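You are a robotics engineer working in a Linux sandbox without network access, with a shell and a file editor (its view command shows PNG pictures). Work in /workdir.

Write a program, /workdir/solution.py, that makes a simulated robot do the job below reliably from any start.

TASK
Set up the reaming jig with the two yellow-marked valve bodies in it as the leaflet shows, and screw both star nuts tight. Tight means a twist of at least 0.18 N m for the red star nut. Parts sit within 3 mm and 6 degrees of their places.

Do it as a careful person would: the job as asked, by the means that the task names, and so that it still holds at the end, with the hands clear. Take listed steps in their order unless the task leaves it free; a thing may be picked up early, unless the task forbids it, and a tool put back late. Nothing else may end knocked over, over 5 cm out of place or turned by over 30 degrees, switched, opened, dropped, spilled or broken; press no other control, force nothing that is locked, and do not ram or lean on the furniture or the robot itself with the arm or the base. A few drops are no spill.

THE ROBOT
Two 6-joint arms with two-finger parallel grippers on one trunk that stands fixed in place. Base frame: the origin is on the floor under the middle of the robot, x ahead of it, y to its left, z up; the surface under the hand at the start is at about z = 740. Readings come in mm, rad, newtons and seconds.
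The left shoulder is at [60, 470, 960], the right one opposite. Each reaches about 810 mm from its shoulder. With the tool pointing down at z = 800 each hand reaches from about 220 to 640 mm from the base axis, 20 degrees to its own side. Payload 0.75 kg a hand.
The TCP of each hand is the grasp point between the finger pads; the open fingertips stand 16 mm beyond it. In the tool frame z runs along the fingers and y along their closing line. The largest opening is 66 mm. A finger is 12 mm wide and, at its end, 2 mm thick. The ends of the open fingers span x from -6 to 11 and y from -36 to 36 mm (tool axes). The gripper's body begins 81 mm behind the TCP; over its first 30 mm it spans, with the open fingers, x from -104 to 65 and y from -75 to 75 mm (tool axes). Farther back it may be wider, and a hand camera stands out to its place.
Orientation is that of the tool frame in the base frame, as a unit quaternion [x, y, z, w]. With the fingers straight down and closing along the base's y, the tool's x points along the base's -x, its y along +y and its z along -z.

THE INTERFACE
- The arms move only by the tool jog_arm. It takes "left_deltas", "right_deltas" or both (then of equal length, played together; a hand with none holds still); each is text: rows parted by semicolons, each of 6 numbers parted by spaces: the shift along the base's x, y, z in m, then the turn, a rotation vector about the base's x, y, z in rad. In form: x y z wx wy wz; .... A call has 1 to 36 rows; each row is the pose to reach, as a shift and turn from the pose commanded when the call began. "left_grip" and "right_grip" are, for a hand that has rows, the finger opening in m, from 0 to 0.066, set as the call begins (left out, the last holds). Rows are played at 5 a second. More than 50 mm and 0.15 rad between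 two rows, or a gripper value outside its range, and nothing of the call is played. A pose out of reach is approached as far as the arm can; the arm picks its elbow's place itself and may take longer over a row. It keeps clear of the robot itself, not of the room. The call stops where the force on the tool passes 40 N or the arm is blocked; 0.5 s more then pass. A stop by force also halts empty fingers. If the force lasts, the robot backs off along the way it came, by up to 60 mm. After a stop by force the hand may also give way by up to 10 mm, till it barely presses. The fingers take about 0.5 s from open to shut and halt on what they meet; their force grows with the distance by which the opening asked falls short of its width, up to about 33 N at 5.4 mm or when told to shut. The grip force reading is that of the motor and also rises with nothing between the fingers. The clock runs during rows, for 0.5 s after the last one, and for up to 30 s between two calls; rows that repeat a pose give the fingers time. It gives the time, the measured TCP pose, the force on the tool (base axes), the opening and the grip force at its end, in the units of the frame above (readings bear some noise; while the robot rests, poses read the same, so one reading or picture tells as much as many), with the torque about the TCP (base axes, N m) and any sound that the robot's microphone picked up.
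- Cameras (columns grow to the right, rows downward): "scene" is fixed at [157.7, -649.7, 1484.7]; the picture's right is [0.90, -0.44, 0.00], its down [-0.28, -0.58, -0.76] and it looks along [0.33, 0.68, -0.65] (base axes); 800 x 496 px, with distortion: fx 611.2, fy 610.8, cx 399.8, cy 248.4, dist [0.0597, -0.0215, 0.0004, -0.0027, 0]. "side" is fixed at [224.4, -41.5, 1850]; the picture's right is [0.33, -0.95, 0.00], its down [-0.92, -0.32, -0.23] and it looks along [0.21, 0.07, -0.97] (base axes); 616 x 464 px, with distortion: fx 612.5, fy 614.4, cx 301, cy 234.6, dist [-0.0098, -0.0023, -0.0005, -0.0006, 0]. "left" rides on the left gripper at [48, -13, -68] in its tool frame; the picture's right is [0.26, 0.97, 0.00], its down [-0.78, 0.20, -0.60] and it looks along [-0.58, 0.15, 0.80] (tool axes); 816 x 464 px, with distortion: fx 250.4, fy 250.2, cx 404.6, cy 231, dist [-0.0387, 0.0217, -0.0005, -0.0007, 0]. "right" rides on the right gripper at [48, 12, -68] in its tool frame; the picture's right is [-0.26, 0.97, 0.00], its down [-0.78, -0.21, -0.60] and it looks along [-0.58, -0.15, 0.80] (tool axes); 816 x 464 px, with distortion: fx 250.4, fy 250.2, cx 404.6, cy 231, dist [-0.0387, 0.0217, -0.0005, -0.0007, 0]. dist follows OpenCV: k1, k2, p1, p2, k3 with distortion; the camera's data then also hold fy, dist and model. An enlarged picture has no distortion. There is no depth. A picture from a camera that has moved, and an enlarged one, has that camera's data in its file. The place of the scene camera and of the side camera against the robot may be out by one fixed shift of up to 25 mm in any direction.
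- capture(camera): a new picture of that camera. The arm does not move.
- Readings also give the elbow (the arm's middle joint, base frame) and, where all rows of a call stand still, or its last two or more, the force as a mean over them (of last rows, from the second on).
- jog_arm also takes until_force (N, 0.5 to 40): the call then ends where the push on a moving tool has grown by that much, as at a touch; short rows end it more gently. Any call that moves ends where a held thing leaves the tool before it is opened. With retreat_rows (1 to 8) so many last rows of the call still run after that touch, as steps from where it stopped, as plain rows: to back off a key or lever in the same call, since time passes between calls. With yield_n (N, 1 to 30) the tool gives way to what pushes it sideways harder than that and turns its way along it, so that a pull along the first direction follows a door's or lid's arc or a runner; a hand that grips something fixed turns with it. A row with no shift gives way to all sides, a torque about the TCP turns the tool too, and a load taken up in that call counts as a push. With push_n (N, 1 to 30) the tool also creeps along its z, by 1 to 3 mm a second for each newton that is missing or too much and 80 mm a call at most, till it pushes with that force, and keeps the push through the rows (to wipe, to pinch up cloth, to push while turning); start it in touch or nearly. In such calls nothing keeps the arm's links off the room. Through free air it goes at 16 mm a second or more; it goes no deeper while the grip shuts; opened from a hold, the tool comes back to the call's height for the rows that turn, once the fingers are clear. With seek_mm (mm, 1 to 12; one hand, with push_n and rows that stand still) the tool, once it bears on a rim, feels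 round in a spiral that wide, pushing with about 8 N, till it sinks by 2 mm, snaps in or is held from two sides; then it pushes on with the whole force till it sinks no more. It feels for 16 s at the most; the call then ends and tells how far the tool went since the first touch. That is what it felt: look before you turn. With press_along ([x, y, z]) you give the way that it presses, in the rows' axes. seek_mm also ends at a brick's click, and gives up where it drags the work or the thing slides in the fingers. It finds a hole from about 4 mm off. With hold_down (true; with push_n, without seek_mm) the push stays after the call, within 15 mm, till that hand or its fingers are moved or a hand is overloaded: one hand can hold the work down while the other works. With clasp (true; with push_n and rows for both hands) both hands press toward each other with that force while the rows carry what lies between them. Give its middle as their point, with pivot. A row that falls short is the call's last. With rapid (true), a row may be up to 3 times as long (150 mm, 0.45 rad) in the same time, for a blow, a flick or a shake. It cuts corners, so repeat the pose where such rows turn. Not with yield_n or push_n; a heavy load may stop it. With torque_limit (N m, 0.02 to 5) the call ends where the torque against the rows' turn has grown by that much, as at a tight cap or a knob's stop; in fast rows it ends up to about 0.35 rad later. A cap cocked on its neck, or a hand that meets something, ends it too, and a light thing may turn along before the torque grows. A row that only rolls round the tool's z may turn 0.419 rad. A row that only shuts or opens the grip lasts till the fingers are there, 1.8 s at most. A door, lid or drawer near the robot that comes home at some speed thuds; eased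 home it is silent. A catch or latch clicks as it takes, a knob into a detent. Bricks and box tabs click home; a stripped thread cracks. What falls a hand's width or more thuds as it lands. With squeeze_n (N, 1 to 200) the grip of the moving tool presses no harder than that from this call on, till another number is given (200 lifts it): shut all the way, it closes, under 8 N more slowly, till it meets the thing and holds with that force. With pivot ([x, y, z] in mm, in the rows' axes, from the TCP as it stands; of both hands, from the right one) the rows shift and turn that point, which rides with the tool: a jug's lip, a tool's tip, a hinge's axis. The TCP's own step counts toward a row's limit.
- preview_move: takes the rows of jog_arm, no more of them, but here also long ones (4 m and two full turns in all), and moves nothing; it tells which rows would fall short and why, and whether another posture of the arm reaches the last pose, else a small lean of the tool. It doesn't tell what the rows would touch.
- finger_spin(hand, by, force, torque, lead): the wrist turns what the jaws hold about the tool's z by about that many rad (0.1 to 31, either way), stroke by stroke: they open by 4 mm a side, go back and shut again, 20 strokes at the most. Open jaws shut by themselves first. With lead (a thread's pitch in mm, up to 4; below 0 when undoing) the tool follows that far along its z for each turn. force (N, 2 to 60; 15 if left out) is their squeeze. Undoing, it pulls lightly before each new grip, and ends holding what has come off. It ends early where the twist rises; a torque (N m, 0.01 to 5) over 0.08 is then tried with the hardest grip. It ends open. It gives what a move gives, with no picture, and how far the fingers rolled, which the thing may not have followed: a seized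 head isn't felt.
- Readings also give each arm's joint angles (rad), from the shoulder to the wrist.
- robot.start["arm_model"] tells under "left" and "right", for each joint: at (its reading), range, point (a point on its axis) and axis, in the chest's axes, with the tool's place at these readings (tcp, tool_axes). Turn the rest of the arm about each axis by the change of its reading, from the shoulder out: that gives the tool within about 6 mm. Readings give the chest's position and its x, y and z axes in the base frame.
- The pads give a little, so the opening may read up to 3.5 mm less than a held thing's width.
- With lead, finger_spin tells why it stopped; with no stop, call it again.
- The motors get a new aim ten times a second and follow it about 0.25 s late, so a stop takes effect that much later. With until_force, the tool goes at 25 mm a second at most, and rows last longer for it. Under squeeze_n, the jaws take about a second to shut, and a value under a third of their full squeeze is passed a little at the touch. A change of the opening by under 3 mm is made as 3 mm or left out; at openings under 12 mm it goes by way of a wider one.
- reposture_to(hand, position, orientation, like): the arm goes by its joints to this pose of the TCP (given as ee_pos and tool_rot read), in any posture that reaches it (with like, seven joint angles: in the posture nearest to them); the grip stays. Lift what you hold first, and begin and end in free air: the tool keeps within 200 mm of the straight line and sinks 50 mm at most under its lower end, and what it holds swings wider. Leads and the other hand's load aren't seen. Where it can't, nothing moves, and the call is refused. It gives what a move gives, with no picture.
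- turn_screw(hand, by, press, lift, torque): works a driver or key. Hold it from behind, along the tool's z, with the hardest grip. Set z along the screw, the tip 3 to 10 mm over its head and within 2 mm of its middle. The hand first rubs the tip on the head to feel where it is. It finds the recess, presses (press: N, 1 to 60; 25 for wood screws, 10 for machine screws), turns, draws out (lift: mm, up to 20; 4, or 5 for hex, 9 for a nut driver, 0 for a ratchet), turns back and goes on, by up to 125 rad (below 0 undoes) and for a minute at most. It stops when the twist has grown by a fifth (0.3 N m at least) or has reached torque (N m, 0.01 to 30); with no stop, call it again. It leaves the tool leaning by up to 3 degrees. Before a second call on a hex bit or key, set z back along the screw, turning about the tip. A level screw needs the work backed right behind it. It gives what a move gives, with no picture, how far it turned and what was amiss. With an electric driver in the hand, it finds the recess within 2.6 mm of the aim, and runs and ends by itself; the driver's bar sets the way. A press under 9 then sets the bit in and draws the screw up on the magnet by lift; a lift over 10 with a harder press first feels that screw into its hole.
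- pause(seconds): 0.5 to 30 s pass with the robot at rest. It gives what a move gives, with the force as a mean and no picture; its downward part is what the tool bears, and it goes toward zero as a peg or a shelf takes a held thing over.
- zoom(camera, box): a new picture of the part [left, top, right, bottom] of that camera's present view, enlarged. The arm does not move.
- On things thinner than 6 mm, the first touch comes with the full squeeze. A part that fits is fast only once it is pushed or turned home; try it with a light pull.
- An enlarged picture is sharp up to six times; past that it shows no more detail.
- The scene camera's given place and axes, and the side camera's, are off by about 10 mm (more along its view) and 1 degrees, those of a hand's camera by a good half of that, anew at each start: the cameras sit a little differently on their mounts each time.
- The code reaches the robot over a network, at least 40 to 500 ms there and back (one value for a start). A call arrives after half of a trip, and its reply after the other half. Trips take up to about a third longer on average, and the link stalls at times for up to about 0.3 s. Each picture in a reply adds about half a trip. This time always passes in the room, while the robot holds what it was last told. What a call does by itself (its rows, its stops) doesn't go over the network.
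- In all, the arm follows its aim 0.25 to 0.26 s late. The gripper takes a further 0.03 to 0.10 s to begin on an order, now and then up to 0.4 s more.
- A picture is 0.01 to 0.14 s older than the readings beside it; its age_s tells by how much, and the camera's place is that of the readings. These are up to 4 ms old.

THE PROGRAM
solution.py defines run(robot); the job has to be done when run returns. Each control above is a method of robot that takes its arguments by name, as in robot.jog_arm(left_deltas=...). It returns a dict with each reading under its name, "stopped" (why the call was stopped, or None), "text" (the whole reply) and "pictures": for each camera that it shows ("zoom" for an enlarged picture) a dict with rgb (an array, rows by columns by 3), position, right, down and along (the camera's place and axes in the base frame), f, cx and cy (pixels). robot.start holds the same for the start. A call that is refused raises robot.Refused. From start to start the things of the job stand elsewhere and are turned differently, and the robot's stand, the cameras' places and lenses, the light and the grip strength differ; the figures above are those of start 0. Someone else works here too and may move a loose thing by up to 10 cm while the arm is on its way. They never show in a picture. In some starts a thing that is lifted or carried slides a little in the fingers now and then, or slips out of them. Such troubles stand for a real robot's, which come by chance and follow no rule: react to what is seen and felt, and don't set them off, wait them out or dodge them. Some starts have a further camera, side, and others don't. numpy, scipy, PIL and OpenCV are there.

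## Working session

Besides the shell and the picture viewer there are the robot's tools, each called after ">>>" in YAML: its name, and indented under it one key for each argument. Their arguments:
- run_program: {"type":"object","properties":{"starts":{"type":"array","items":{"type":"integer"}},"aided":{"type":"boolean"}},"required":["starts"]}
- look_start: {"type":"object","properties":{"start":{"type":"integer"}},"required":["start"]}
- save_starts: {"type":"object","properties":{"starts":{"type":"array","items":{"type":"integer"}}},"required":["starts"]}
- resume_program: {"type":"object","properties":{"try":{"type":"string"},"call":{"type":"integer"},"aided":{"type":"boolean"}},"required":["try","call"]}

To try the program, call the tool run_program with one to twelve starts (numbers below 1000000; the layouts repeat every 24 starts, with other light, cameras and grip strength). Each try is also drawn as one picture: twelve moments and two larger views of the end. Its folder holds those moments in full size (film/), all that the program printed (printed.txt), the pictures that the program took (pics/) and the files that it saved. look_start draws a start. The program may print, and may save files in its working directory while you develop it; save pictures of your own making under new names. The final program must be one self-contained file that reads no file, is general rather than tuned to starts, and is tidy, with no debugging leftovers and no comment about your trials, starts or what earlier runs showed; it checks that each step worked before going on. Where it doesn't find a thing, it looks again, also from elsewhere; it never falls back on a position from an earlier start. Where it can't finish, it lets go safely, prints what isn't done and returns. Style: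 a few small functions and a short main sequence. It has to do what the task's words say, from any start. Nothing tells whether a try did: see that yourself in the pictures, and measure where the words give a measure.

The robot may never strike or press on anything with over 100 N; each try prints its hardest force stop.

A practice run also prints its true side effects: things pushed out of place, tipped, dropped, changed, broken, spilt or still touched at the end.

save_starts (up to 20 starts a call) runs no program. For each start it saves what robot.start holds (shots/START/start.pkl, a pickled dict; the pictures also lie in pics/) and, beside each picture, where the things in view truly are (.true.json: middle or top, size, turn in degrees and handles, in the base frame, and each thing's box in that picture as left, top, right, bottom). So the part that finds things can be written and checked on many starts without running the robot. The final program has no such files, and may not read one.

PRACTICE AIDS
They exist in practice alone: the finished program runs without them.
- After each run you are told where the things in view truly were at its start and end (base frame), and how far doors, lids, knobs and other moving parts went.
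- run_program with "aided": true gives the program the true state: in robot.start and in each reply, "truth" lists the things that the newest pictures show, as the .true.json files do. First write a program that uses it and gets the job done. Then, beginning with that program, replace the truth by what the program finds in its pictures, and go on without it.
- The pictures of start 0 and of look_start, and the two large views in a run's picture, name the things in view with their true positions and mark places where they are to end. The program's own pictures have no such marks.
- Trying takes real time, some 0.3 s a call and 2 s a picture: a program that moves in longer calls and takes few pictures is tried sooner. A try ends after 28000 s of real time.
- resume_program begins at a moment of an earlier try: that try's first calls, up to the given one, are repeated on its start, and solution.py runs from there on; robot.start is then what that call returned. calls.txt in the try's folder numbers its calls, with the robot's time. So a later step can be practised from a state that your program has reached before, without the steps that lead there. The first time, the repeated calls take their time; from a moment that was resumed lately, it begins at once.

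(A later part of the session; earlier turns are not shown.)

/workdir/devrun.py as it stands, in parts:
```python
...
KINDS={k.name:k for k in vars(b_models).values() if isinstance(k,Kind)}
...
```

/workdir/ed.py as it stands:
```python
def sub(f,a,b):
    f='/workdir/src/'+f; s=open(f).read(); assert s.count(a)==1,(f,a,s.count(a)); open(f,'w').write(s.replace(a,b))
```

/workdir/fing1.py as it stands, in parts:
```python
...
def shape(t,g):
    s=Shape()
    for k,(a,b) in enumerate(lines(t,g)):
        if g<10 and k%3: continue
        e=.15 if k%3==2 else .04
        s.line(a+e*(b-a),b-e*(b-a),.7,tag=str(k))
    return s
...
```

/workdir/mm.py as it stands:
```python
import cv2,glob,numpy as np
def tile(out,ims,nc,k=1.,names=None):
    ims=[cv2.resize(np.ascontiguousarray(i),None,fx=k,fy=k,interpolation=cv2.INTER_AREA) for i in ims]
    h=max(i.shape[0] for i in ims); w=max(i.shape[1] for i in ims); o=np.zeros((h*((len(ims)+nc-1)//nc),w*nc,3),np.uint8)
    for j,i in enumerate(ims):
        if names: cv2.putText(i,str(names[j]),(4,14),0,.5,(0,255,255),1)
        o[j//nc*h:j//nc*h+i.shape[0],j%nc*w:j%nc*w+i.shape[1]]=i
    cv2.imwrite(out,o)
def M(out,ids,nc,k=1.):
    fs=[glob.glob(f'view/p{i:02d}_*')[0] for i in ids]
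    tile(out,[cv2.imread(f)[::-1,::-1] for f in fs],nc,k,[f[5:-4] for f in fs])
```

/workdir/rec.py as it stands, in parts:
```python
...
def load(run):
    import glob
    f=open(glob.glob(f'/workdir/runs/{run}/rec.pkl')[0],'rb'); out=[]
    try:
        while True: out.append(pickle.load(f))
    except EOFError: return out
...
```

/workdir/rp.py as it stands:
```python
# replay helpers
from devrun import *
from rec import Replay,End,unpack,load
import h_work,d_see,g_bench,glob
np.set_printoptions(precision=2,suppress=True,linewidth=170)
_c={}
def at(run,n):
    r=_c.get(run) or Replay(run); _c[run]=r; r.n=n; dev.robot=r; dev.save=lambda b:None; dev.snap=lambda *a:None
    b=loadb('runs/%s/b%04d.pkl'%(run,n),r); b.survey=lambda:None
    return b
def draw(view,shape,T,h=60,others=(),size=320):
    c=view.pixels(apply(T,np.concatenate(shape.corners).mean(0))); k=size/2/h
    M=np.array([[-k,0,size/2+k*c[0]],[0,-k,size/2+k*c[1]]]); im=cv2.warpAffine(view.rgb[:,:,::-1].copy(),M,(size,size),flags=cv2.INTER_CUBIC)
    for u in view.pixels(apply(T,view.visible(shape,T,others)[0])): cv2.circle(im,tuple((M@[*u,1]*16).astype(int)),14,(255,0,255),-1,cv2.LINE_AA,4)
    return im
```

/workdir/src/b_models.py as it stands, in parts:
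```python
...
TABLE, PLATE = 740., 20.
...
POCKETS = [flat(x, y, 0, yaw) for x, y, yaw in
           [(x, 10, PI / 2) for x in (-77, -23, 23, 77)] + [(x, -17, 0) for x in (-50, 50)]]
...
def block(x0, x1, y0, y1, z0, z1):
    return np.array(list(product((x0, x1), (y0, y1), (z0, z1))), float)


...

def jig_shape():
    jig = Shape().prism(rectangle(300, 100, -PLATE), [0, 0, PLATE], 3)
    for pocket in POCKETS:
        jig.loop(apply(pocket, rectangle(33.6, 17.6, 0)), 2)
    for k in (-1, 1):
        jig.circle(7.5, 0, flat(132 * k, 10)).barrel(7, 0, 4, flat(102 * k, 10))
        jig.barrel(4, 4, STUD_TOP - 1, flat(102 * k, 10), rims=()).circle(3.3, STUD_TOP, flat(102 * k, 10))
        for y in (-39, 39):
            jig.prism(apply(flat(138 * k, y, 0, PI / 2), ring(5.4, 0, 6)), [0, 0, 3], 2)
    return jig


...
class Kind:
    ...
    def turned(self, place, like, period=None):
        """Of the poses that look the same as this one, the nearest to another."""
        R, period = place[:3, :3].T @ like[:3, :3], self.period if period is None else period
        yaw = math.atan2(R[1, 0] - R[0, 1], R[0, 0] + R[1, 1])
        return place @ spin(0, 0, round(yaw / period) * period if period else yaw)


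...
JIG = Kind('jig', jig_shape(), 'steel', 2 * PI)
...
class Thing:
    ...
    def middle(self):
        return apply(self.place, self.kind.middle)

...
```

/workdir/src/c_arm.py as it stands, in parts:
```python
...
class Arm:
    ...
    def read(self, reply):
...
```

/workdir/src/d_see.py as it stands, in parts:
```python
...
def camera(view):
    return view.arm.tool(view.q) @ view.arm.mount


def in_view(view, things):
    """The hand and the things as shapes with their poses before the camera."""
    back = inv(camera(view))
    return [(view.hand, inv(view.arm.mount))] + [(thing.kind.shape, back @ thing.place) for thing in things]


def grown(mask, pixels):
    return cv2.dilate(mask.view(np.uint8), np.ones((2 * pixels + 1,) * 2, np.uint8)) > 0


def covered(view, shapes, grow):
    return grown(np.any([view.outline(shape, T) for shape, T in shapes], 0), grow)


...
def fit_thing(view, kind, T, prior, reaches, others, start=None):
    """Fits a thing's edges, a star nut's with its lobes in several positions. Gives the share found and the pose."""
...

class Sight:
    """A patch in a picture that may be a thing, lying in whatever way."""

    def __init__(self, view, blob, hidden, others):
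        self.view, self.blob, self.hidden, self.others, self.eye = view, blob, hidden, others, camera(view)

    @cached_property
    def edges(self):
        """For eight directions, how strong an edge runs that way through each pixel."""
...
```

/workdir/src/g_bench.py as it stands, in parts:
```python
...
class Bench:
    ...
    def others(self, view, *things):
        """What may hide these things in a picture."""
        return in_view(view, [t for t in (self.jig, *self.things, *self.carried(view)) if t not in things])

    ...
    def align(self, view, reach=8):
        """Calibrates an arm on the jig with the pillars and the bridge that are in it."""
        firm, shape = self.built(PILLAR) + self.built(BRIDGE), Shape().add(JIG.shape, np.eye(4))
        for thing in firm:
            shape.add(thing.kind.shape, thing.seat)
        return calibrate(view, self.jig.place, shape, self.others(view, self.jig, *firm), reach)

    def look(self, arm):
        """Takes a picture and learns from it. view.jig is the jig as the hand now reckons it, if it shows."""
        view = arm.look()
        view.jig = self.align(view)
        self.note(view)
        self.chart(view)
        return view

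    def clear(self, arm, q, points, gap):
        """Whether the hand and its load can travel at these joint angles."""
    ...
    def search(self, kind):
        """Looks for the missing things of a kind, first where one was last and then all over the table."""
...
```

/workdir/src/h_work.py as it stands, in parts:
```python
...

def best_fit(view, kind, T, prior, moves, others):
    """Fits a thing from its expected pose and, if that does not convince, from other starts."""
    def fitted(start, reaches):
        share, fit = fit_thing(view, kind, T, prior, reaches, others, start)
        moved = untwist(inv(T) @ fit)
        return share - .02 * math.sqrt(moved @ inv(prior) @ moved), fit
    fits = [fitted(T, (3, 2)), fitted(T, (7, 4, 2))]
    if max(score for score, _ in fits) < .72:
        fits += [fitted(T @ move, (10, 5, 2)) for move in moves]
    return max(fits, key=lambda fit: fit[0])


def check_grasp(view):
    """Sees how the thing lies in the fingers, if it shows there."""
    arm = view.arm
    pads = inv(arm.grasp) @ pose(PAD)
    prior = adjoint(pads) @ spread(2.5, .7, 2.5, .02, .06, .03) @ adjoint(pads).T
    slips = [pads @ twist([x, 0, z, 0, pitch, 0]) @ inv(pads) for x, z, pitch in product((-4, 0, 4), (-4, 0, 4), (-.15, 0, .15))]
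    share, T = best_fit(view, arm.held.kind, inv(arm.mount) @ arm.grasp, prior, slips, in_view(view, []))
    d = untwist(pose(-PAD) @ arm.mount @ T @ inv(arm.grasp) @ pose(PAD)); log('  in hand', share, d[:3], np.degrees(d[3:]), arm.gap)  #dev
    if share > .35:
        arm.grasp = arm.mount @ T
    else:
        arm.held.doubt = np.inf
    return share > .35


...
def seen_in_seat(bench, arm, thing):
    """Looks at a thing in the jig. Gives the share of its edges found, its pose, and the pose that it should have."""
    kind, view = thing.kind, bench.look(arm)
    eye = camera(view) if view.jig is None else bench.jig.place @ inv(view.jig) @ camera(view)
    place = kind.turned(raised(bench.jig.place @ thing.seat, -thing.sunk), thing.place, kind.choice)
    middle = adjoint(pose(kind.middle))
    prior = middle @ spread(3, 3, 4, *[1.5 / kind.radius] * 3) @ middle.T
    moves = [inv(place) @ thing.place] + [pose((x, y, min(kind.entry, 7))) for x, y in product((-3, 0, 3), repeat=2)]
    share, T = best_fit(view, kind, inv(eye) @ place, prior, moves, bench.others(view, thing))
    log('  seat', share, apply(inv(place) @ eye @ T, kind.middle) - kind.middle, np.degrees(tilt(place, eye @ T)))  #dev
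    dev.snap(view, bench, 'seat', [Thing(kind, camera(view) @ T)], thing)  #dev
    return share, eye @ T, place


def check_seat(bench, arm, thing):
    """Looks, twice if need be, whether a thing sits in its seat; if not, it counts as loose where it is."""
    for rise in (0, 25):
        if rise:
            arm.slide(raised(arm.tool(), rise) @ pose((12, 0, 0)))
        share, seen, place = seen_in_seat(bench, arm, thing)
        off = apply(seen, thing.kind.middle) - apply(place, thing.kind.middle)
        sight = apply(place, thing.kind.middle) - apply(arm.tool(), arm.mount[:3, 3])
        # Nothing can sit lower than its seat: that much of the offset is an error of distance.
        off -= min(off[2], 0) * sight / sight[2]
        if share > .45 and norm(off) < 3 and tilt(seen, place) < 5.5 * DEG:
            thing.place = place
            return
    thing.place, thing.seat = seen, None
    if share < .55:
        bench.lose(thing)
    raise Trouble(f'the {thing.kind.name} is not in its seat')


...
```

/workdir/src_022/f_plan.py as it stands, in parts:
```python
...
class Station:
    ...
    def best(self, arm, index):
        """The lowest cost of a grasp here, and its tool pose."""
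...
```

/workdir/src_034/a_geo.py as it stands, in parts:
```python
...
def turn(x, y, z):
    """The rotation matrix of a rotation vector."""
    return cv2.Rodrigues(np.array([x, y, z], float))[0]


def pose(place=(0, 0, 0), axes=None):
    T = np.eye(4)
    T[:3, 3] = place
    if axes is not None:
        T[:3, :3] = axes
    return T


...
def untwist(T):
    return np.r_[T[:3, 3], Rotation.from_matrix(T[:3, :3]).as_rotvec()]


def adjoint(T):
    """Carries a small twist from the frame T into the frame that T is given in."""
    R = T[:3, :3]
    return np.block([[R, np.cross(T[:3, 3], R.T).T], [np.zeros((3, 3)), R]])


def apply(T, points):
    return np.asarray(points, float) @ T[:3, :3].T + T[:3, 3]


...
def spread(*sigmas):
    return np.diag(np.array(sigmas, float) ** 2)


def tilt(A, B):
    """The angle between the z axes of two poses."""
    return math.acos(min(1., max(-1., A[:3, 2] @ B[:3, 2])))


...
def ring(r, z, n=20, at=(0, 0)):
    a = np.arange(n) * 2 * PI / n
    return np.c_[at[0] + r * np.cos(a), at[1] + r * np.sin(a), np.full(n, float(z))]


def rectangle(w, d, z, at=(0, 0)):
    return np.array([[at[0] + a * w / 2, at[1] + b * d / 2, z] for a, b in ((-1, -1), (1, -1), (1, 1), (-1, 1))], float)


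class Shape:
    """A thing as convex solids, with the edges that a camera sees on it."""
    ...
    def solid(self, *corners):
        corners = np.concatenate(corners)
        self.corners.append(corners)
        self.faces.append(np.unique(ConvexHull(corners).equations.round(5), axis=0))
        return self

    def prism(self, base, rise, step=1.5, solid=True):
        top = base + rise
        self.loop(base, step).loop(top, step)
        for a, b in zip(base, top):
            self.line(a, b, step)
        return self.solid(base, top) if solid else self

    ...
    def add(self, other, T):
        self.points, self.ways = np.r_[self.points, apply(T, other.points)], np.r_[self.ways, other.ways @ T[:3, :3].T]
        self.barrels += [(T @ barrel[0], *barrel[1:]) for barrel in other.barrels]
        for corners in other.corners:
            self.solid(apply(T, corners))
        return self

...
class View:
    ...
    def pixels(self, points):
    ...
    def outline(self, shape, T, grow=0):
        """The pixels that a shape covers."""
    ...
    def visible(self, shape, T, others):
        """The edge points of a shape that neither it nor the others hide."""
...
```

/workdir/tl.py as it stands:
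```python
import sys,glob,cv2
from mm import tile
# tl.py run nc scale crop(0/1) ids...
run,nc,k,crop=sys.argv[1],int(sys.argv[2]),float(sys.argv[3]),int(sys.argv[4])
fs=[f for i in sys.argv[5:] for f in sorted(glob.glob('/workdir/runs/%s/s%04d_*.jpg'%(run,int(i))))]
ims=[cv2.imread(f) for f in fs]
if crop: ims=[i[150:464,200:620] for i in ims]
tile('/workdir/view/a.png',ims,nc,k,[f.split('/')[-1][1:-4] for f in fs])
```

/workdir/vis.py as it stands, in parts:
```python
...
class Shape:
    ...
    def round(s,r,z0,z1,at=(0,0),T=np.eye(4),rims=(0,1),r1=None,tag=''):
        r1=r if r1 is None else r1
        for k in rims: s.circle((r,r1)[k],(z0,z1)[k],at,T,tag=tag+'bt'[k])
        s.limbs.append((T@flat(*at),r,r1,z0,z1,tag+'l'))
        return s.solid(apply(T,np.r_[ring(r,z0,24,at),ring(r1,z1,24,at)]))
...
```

View /workdir/view/a.png

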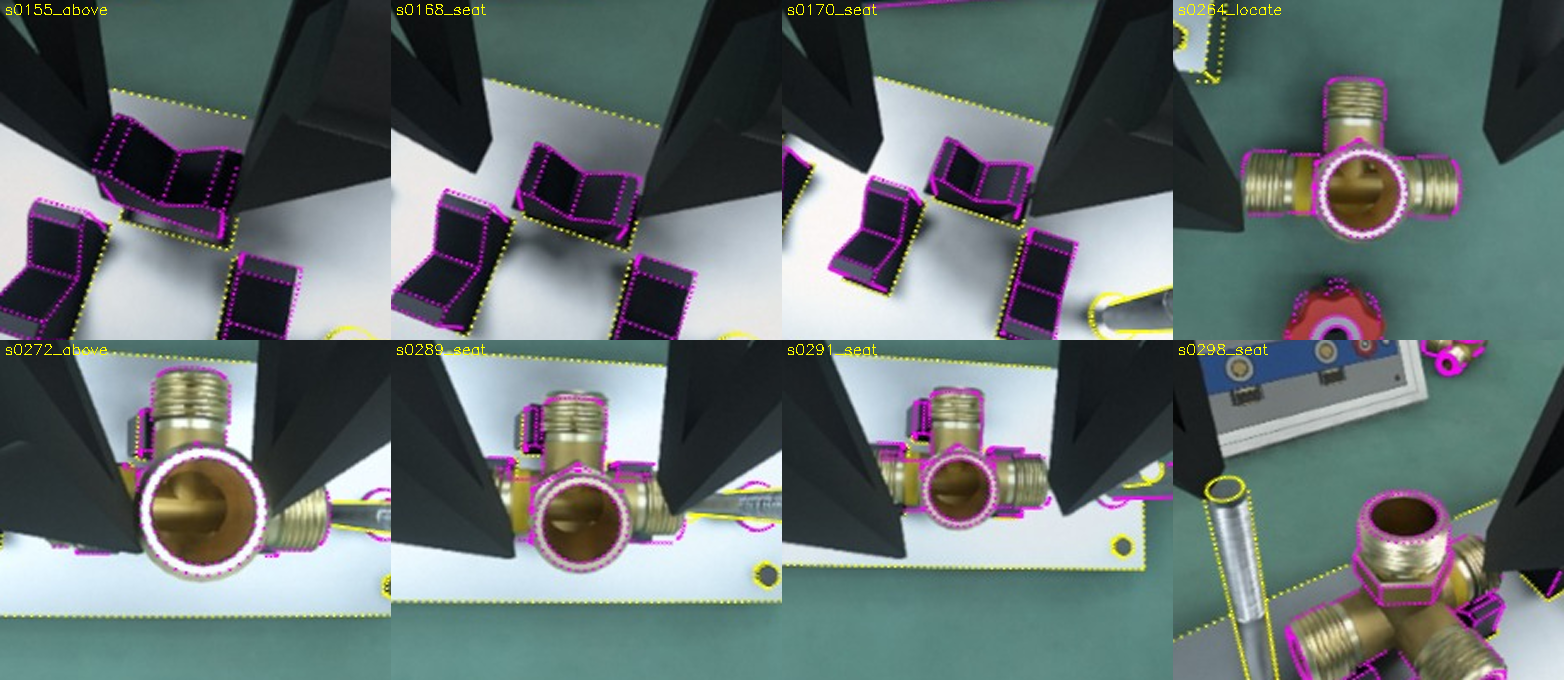

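```bash
cd /workdir; cat > t39.py <<'E'
# collect seat pictures -> seats/*.pkl
from rp import *
import re,rp
os.makedirs('seats',exist_ok=True); dev.quiet=True
def one(d):
    run=d.split('/')[-1]; L=open(d+'/log.txt').read().split('\n'); out=[]
    saves=sorted(int(f[-8:-4]) for f in glob.glob(d+'/b*.pkl')); kind=seat=None
    for i,l in enumerate(L):
        w=l.split()
        if len(w)<4 or not w[0].isdigit(): continue
        if w[2]=='MOVE':
            m=re.search(r'MOVE (.*?) <.*?> \[(.*?)\] <',l); kind=KINDS[m[1]] if m else None; seat=m and np.array(m[2].split(),float)
        if w[2]=='NOTE' and w[3]=='screw': kind=None
        if w[2]=='seat' and kind:
            n=int(w[0]); s=[x for x in saves if n<=x<=n+2]
            if not s: continue
            b=at(run,s[0]); r=dev.robot; name,k,rep=r.log[n]; arm=[x for x in b.arms if x.name==k['camera']][0]
            S=min(kind.seats,key=lambda x:norm(x[:2,3]-seat)); th=min([t for t in b.things if t.kind is kind],key=lambda t:norm(t.place[:3,3]-(b.jig.place@S)[:3,3]))
            arm.read(r.log[n-1][2]); r.n=n-1; view=arm.look(); J=b.align(view)
            eye=camera(view) if J is None else b.jig.place@inv(J)@camera(view)
            place=kind.turned(b.jig.place@S,th.place,kind.choice); others=b.others(view,th); view.arm=None
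            out.append(dict(run=run,n=n,kind=kind,view=view,eye=eye,place=place,others=[(next((k.name for k in KINDS.values() if k.shape is sh),sh),T) for sh,T in others],log=' '.join(w[3:]),cal=J is not None,seated=th.seat is not None))
            del view.tones
    rp._c.clear(); pickle.dump(out,open('seats/%s.pkl'%run,'wb')); return len(out)
if __name__=='__main__':
    from multiprocessing import Pool
    with Pool(2) as p: print(p.map(one,sum((sorted(glob.glob('runs/%s*'%a)) for a in sys.argv[1:]),[]),1))
E
time OMP_NUM_THREADS=1 python t39.py 033 036; du -sh seats
```

```text
[15, 17, 17, 16, 17, 17, 17, 16, 12, 17, 23, 17, 16, 16, 18, 17, 17, 17, 17, 18]
370M	seats
real	0m34.645s
user	1m0.126s
sys	0m2.338s
```

```bash
cd /workdir; cat > t40.py <<'E'
from rp import *
dev.quiet=True
def cases(f,kinds=None):
    for c in pickle.load(open(f,'rb')):
        if kinds and c['kind'] not in kinds: continue
        v=c['view']; v.tones=cv2.GaussianBlur(np.sqrt(v.rgb.astype(np.float32)+8)*16,(0,0),.6)
        c['others']=[(KINDS[s].shape if isinstance(s,str) else s,T) for s,T in c['others']]; yield c
def one(f):
    out=[]
    for c in cases(f,[VEE]):
        kind,view,eye,place,others=[c[k] for k in('kind','view','eye','place','others')]
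        T=inv(eye)@place; mid=adjoint(pose(kind.middle))
        tight=fit_thing(view,kind,T,mid@spread(.8,.8,.5,.015,.015,.03)@mid.T,(3,2),others)
        prior=mid@spread(3,3,4,*[3/kind.radius]*3)@mid.T
        moves=[np.eye(4)]+[pose((x,y,3.5),turn(-.03*y,.05*x,0)) for x,y in((5,0),(-5,0),(0,4),(0,-4))]+[pose((x,y,7)) for x,y in product((-3,3),repeat=2)]
        fits=[fit_thing(view,kind,T,prior,(6,3,2),others,T@m) for m in moves]; best=max(fits,key=lambda f:f[0])
        d=apply(inv(T)@best[1],kind.middle)-kind.middle
        out.append((c['run'][9:],c['n'],tight[0],best[0],d,np.degrees(tilt(T,best[1])),c['log']))
    return out
if __name__=='__main__':
    from multiprocessing import Pool
    with Pool(2) as p: R=sum(p.map(one,sorted(glob.glob('seats/*.pkl')),1),[])
    print(len(R),np.percentile([r[2] for r in R],[0,5,25,50]))
    for r in sorted(R,key=lambda r:r[2]-r[3])[:12]: print(r[0],r[1],'%.2f %.2f'%r[2:4],r[4].round(1),'%.1f'%r[5],'|',r[6])
E
OMP_NUM_THREADS=1 python t40.py
```

```text
121 [0.67 0.78 0.89 0.93]
123 168 0.70 0.82 [ 2.9 -0.1  1.1] 13.6 | 0.81 [1.7 -0.3 0.4] 7.09
114 137 0.79 0.90 [ 1.2 -0.5 -2.7] 2.6 | 0.87 [1.1 -0.5 -2.7] 2.44
114 77 0.73 0.83 [ 0.1 -0.4 -1.8] 2.9 | 0.83 [0.1 -0.5 -1.8] 2.81
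114 117 0.77 0.85 [-0.7  0.2 -1.4] 5.2 | 0.84 [-0.6 0.0 -1.5] 4.52
111 67 0.78 0.85 [-0.6  0.1 -1.6] 4.1 | 0.81 [-0.6 0.0 -1.7] 3.83
110 180 0.88 0.95 [2.3 0.7 1.6] 3.3 | 0.92 [2.2 0.7 1.5] 3.16
124 243 0.76 0.82 [ 0.   0.2 -1. ] 0.4 | 0.81 [0.0 0.2 -1.0] 0.34
123 170 0.67 0.74 [ 2.3 -0.4  0.2] 10.1 | 0.72 [0.9 -0.6 0.2] 3.21
109 97 0.86 0.92 [-0.2  0.4 -2. ] 4.4 | 0.90 [-0.3 0.2 -2.0] 3.24
111 133 0.79 0.85 [-0.3  0.6 -2.2] 0.5 | 0.83 [-0.3 0.6 -2.2] 0.47
109 235 0.79 0.85 [-0.2  0.8 -1.6] 4.0 | 0.84 [-0.2 0.8 -1.5] 3.79
110 82 0.86 0.91 [ 0.7 -0.4 -1.2] 1.9 | 0.91 [0.7 -0.4 -1.2] 1.83
```

```bash
cd /workdir; cat > t41.py <<'E'
from t40 import *
def one(f):
    out=[]
    for c in cases(f):
        kind,view,eye,place,others=[c[k] for k in('kind','view','eye','place','others')]
        T=inv(eye)@place; mid=adjoint(pose(kind.middle))
        prior=mid@spread(3,3,4,*[3/kind.radius]*3)@mid.T
        up=min(kind.entry,7)
        moves=[np.eye(4)]+[pose((x,y,up/2),turn(-y,x,0) if 0 else turn(y/kind.radius,-x/kind.radius,0)) for x,y in((4,0),(-4,0),(0,4),(0,-4))]+[pose((x,y,up)) for x,y in product((-3,3),repeat=2)]
        fits=[]
        for m,re in [(moves[0],(3,2))]+[(m,(6,3,2)) for m in moves]:
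            s,F=fit_thing(view,kind,T,prior,re,others,T@m); d=untwist(inv(T)@F); fits.append((s-.02*math.sqrt(d@inv(prior)@d),F))
        best=max(fits,key=lambda f:f[0])
        off=apply(eye@best[1],kind.middle)-apply(place,kind.middle); sight=apply(place,kind.middle)-eye[:3,3]; off-=min(off[2],0)*sight/sight[2]
        out.append((c['run'][9:],c['n'],kind.name,best[0],off,np.degrees(tilt(T,best[1])),c['log']))
    return out
if __name__=='__main__':
    from multiprocessing import Pool
    with Pool(2) as p: R=sum(p.map(one,sorted(glob.glob('seats/*.pkl')),1),[])
    for k in STEPS:
        Q=[r for r in R if r[2]==k.name]; print(k.name,len(Q),'share',np.percentile([r[3] for r in Q],[0,10,50]),'tilt',np.percentile([r[5] for r in Q],[50,90]),'off',np.percentile([norm(r[4]) for r in Q],[50,90]))
        for r in [r for r in Q if r[5]>5.5 or norm(r[4])>2.8][:9]: print('  ',r[0],r[1],'%.2f'%r[3],r[4].round(1),'%.1f'%r[5],'|',r[6])
E
OMP_NUM_THREADS=1 python t41.py
```

```text
vee block 121 share [0.71 0.84 0.93] tilt [1.58 3.69] off [0.58 1.13]
   110 180 0.93 [-2.3 -0.7  1.6] 3.3 | 0.92 [2.2 0.7 1.5] 3.16
   114 117 0.87 [-0.9  1.3  0. ] 5.5 | 0.84 [-0.6 0.0 -1.5] 4.52
   123 168 0.89 [-0.  -3.5  1.3] 16.6 | 0.81 [1.7 -0.3 0.4] 7.09
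   123 170 0.84 [-0.3 -3.7  0.4] 16.1 | 0.72 [0.9 -0.6 0.2] 3.21
   129 130 0.88 [-0.3  3.1  2.3] 3.9 | 0.87 [2.9 0.3 2.2] 3.58
guide pillar 35 share [0.81 0.87 0.94] tilt [0.33 0.59] off [0.35 0.67]
valve body 53 share [0.53 0.62 0.84] tilt [0.58 7.61] off [1.1 4. ]
   123 289 0.82 [2.5 3.2 2. ] 8.1 | 0.70 [-3.1 4.2 1.1] 4.01
   123 291 0.83 [2.4 3.2 1.9] 8.6 | 0.73 [-3.4 3.6 1.0] 5.87
   123 371 0.55 [4.4 1.6 0.7] 2.8 | 0.66 [-1.9 2.8 2.4] 9.00
   123 373 0.65 [2.9 2.1 2.8] 5.2 | 0.71 [-1.8 2.7 2.4] 8.73
   123 404 0.56 [1.1 1.5 3.1] 3.0 | 0.63 [-1.6 2.8 2.3] 8.22
   123 406 0.68 [2.8 1.4 1.7] 8.0 | 0.68 [-1.5 2.8 1.9] 8.42
   123 437 0.55 [4.4 0.7 0.8] 0.4 | 0.63 [-1.4 2.7 2.5] 8.65
   123 439 0.68 [2.7 1.4 2.3] 7.6 | 0.65 [-1.3 2.7 2.3] 8.17
   123 467 0.66 [3.  1.3 1.9] 7.5 | 0.65 [-1.3 2.8 2.4] 8.55
bridge plate 19 share [0.84 0.92 0.95] tilt [0.58 1.67] off [0.09 0.23]
guide bush 37 share [0.54 0.75 0.87] tilt [1.07 2.77] off [0.95 1.71]
washer 38 share [0.27 0.88 0.96] tilt [2.88 5.04] off [0.73 1.44]
   109 551 0.27 [-0.4 -5.9  4.3] 11.1 | 0.27 [-4.7 -1.6 5.5] 7.38
   109 553 0.30 [ 2.5 -2.1  4.4] 20.7 | 0.32 [-4.7 -2.5 5.2] 6.59
   130 450 0.99 [-0.5 -0.4  0.6] 6.3 | 0.94 [-0.2 0.4 0.1] 5.40
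star nut 34 share [0.79 0.86 0.91] tilt [0.87 1.8 ] off [0.63 1.  ]
```

```bash
cd /workdir; awk '$1>=408' runs/036_start120/log.txt | grep -v -E "settle| cal " | cut -c1-170 | head -24; ls runs/036_start120/s0[45]*.jpg | sed 's/.*\/s0//; s/.jpg//' | tr '\n' ' '; python tl.py 036_start120 3 .62 0 $(ls runs/036_start120/s04[1-9]*.jpg | sed 's/.*\/s//; s/_.*//' | head -9)
```

```text
 408   740 TROUBLE stopped in row 8 (right hand): the held thing left the tool; the commanded pose is now the measured one
 408   740 NOTE lost <525.8 -91.8 858.4 y10.0 t0.2>
 522   978 TROUBLE no guide bush was found
 575  1094 TROUBLE no guide bush was found
 603  1159   new guide bush <715.2 -194.3 739.3 y0.0 t0.0> 1122.57 []
 603  1159 MOVE guide bush <715.2 -194.3 739.3 y0.0 t0.0> [50.0 10.0] <479.2 8.1 825.0 y-88.8 t0.0> right 30 3.71 <706.8 -200.7 766.1 y37.5 t37.0> <479.4 -2.5 851.7 y91.2
 606  1168   fits 0.32 0.28 0.30
 606  1168   locate <715.2 -194.3 739.3 y0.0 t0.0> <715.3 -194.0 740.4 y-0.0 t0.0> 0.32
 606  1168 TROUBLE the guide bush does not show
 705  1358 TROUBLE no guide bush was found
 752  1450 TROUBLE no guide bush was found
 805  1551 TROUBLE no guide bush was found
 805  1551 NOTE FAILED no guide bush was found
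 809  1562 NOTE end
403_locate 413_search 417_search 421_search 427_examine 433_search 437_search 440_examine 444_search 448_search 453_search 457_search 461_search 465_search 468_examine 474_search 478_search 481_search 486_examine 492_search 496_search 500_search 504_search 510_search 514_search 518_search 522_search 528_search 532_search 535_search 540_examine 546_search 550_search 554_search 558_search 563_search 567_search 571_search 575_search 581_search 585_search 588_search 593_examine 599_search 
```

View /workdir/view/a.png

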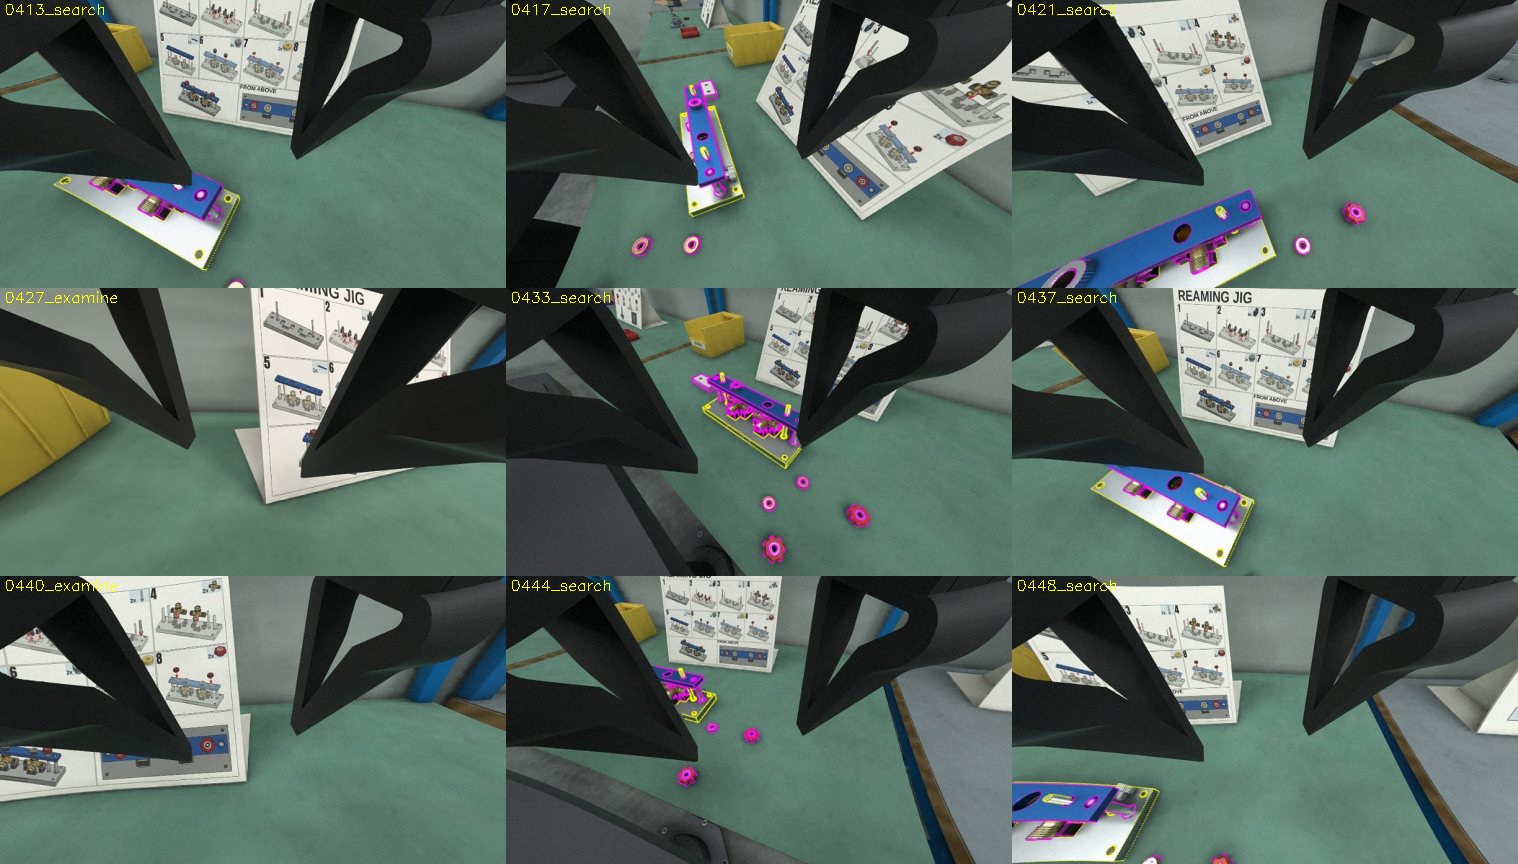

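```bash
cd /workdir; python - <<'E'
from ed import sub
sub('h_work.py','''def best_fit(view, kind, T, prior, moves, others):
    """Fits a thing from its expected pose and, if that does not convince, from other starts."""''','''def best_fit(view, kind, T, prior, moves, others, convincing):
    """Fits a thing from its expected pose and, if that does not convince, from other starts."""''')
sub('h_work.py','''    if max(score for score, _ in fits) < .72:
        fits += [fitted(T @ move, (10, 5, 2)) for move in moves]
''','''    if max(score for score, _ in fits) < convincing:
        fits += [fitted(T @ move, (8, 4, 2)) for move in moves]
''')
sub('h_work.py',"prior, slips, in_view(view, []))","prior, slips, in_view(view, []), .8)")
sub('h_work.py','''    prior = middle @ spread(3, 3, 4, *[1.5 / kind.radius] * 3) @ middle.T
    moves = [inv(place) @ thing.place] + [pose((x, y, min(kind.entry, 7))) for x, y in product((-3, 0, 3), repeat=2)]
    share, T = best_fit(view, kind, inv(eye) @ place, prior, moves, bench.others(view, thing))
''','''    prior = middle @ spread(3, 3, 4, *[3 / kind.radius] * 3) @ middle.T
    cocked = [pose((x, y, 3.5), turn(y / kind.radius, -x / kind.radius, 0)) for x, y, _ in ring(4, 0, 4)]
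    moves = [inv(place) @ thing.place, *cocked, *map(pose, ring(4, 7, 4))]
    share, T = best_fit(view, kind, inv(eye) @ place, prior, moves, bench.others(view, thing), .95)
''')
sub('h_work.py',"tilt(seen, place) < 5.5 * DEG:","tilt(seen, place) < max(4 * DEG, 2.7 / thing.kind.radius):")
E
cat > t42.py <<'E'
from rp import *
from mm import tile
dev.quiet=True; ims=[];N=[]
def odd(b,view):
    back=inv(camera(view)); T=back@b.jig.place
    slope=np.hypot(*(cv2.Sobel(view.tones[...,1],cv2.CV_32F,*o)/8 for o in((1,0),(0,1))))
    pts,_=view.visible(JIG.shape,T,()); drawn=np.zeros(slope.shape,bool); u,v=view.pixels(apply(T,pts)).round().astype(int).T; drawn[v,u]=True
    hid=covered(view,b.others(view,b.jig),3)
    return slope,grown(drawn,3),hid,view.outline(JIG.shape,T)
for run,bn,ns in (('036_start120',408,(417,448,437,474,478,481,496,500,528,532,535,550)),):
  b=at(run,bn); r=dev.robot
  for a in b.arms: a.held=None
  for n in ns:
    name,k,rep=r.log[n]; arm=[x for x in b.arms if x.name==k['camera']][0]
    arm.read(r.log[n-1][2]); r.n=n-1; view=arm.look(); b.align(view)
    slope,drawn,hid,jig=odd(b,view); c=view.pixels(apply(inv(camera(view)),(505,-51,775)))
    o=np.dstack([np.clip(slope*20,0,255).astype(np.uint8)]*3); o[drawn,0]=160; o[hid]=(0,80,0); o[~jig&~hid,2]=70
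    K=2.; M=np.array([[-K,0,125+K*c[0]],[0,-K,125+K*c[1]]])
    ims.append(np.vstack([cv2.warpAffine(x,M,(250,250)) for x in (view.rgb[:,:,::-1].copy(),o)])); N.append(str(n))
tile('view/a.png',ims,6,1.,N)
E
python t42.py
```

```text
(no output)
```

View /workdir/view/a.png

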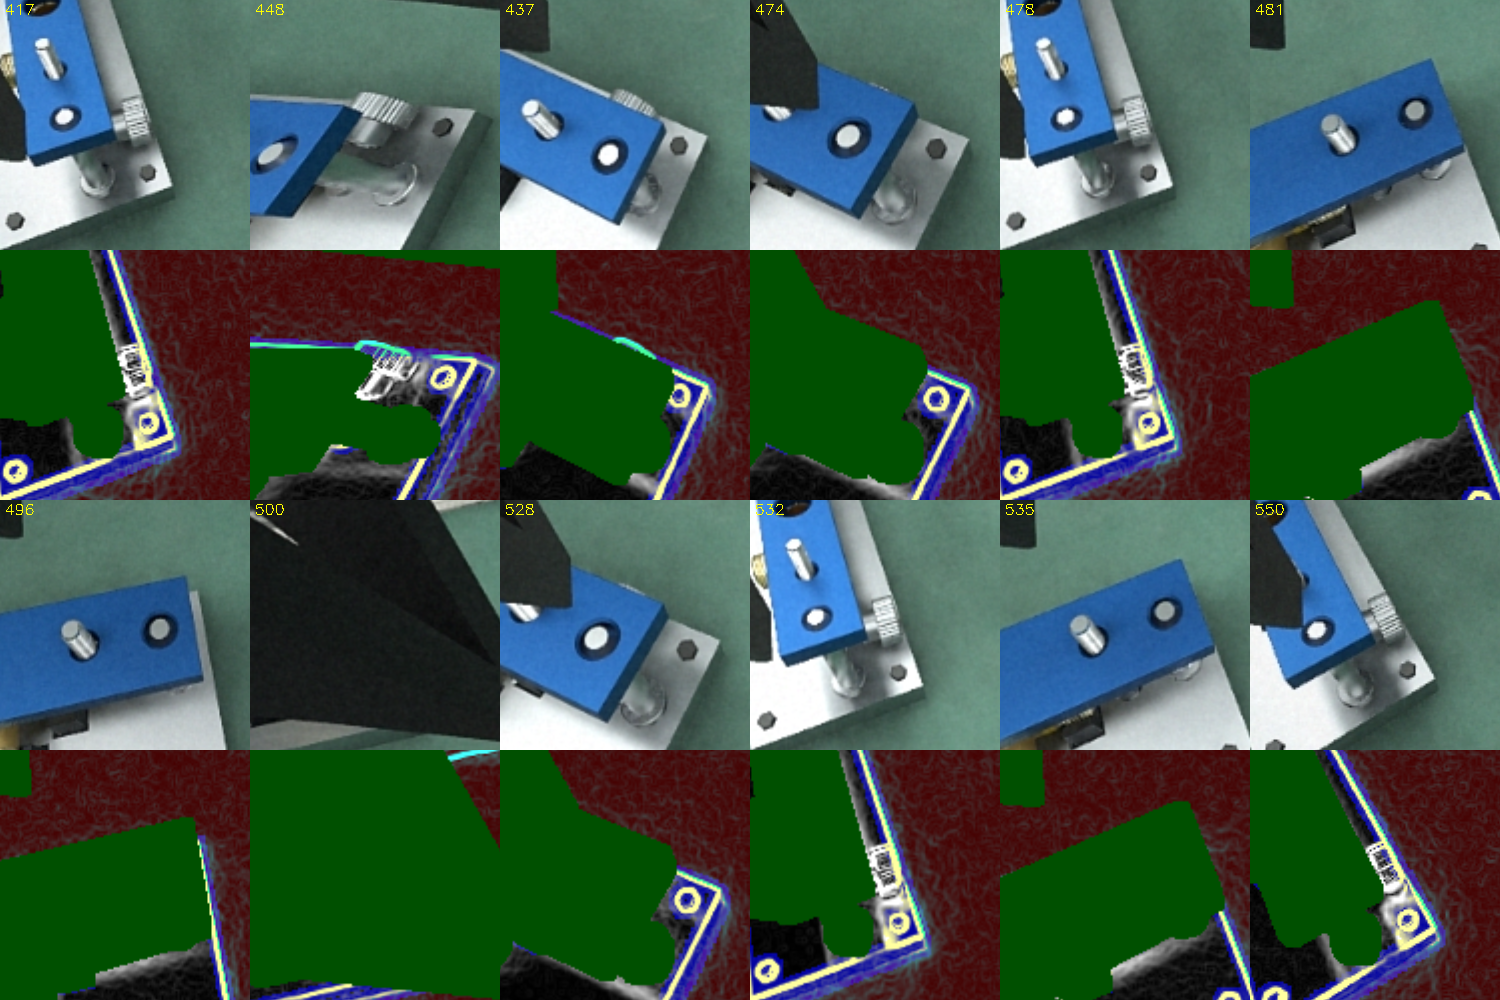

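```bash
cd /workdir; python - <<'E'
from ed import sub
sub('b_models.py','''def jig_shape():
    jig = Shape().prism(rectangle(300, 100, -PLATE), [0, 0, PLATE], 3)
    for pocket in POCKETS:
''','''def jig_shape(plate=True):
    jig = Shape().prism(rectangle(300, 100, -PLATE), [0, 0, PLATE], 3) if plate else Shape()
    for pocket in POCKETS:
''') if 0 else None
sub('d_see.py','''class Sight:''','''def marks(view, T):
    """The parts of the jig's plate that show sharp edges other than its own."""
    own = np.zeros(view.rgb.shape[:2], bool)
    own[tuple(view.pixels(apply(T, view.visible(JIG.shape, T, ())[0])).round().astype(int).T[::-1])] = True
    sharp = np.abs(view.tones - cv2.GaussianBlur(view.tones, (0, 0), 2)).mean(2) > 6
    plate = view.outline(Shape().solid(block(-150, 150, -50, 50, -1, 0)), T)
    return sharp & plate & ~grown(own, 4) & ~view.outline(Shape().add(JIG.shape, np.eye(4), 1), T, 2)


class Sight:''') if 0 else None
E
cat > t42.py <<'E'
from rp import *
from mm import tile
dev.quiet=True; ims=[];N=[]
FIT=Shape()
for c in JIG.shape.corners[1:]: FIT.solid(c)
for p in POCKETS: FIT.solid(apply(p,block(-17,17,-9,9,-1,0)))
for k in (-1,1): FIT.solid(ring(7.5,0,at=(132*k,10)),ring(7.5,-1,at=(132*k,10)))
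TOP=Shape().solid(block(-148,148,-48,48,-1,0))
def marks(view,T,hidden):
    sharp = np.abs(view.tones - cv2.GaussianBlur(view.tones, (0, 0), 2)).mean(2) > THR
    m=sharp & ~grown(~view.outline(TOP,T)|view.outline(FIT,T,1)|hidden,3)
    return ~grown(~grown(m,5),3)
THR=6
for run,bn,ns in (('036_start120',408,(417,448,437,474,478,550)),('033_start111',297,(306,310,318,322,343,361)),('033_start109',553,(557,560,564,572,579,586))):
  b=at(run,bn); r=dev.robot
  for a in b.arms: a.held=None
  for n in ns:
    name,k,rep=r.log[n]; arm=[x for x in b.arms if x.name==k['camera']][0]
    arm.read(r.log[n-1][2]); r.n=n-1; view=arm.look(); b.align(view); T=inv(camera(view))@b.jig.place
    m=marks(view,T,covered(view,b.others(view,b.jig),3)); c=view.pixels(apply(inv(camera(view)),(505,-51,775)) if bn==408 else T[:3,3])
    o=view.rgb[:,:,::-1].copy(); o[m,1]//=3
    K=1.6 if bn==408 else 1.; M=np.array([[-K,0,125+K*c[0]],[0,-K,125+K*c[1]]])
    ims.append(cv2.warpAffine(o,M,(250,250))); N.append(str(n))
tile('view/a.png',ims,6,1.,N)
E
python t42.py
```

```text
(no output)
```

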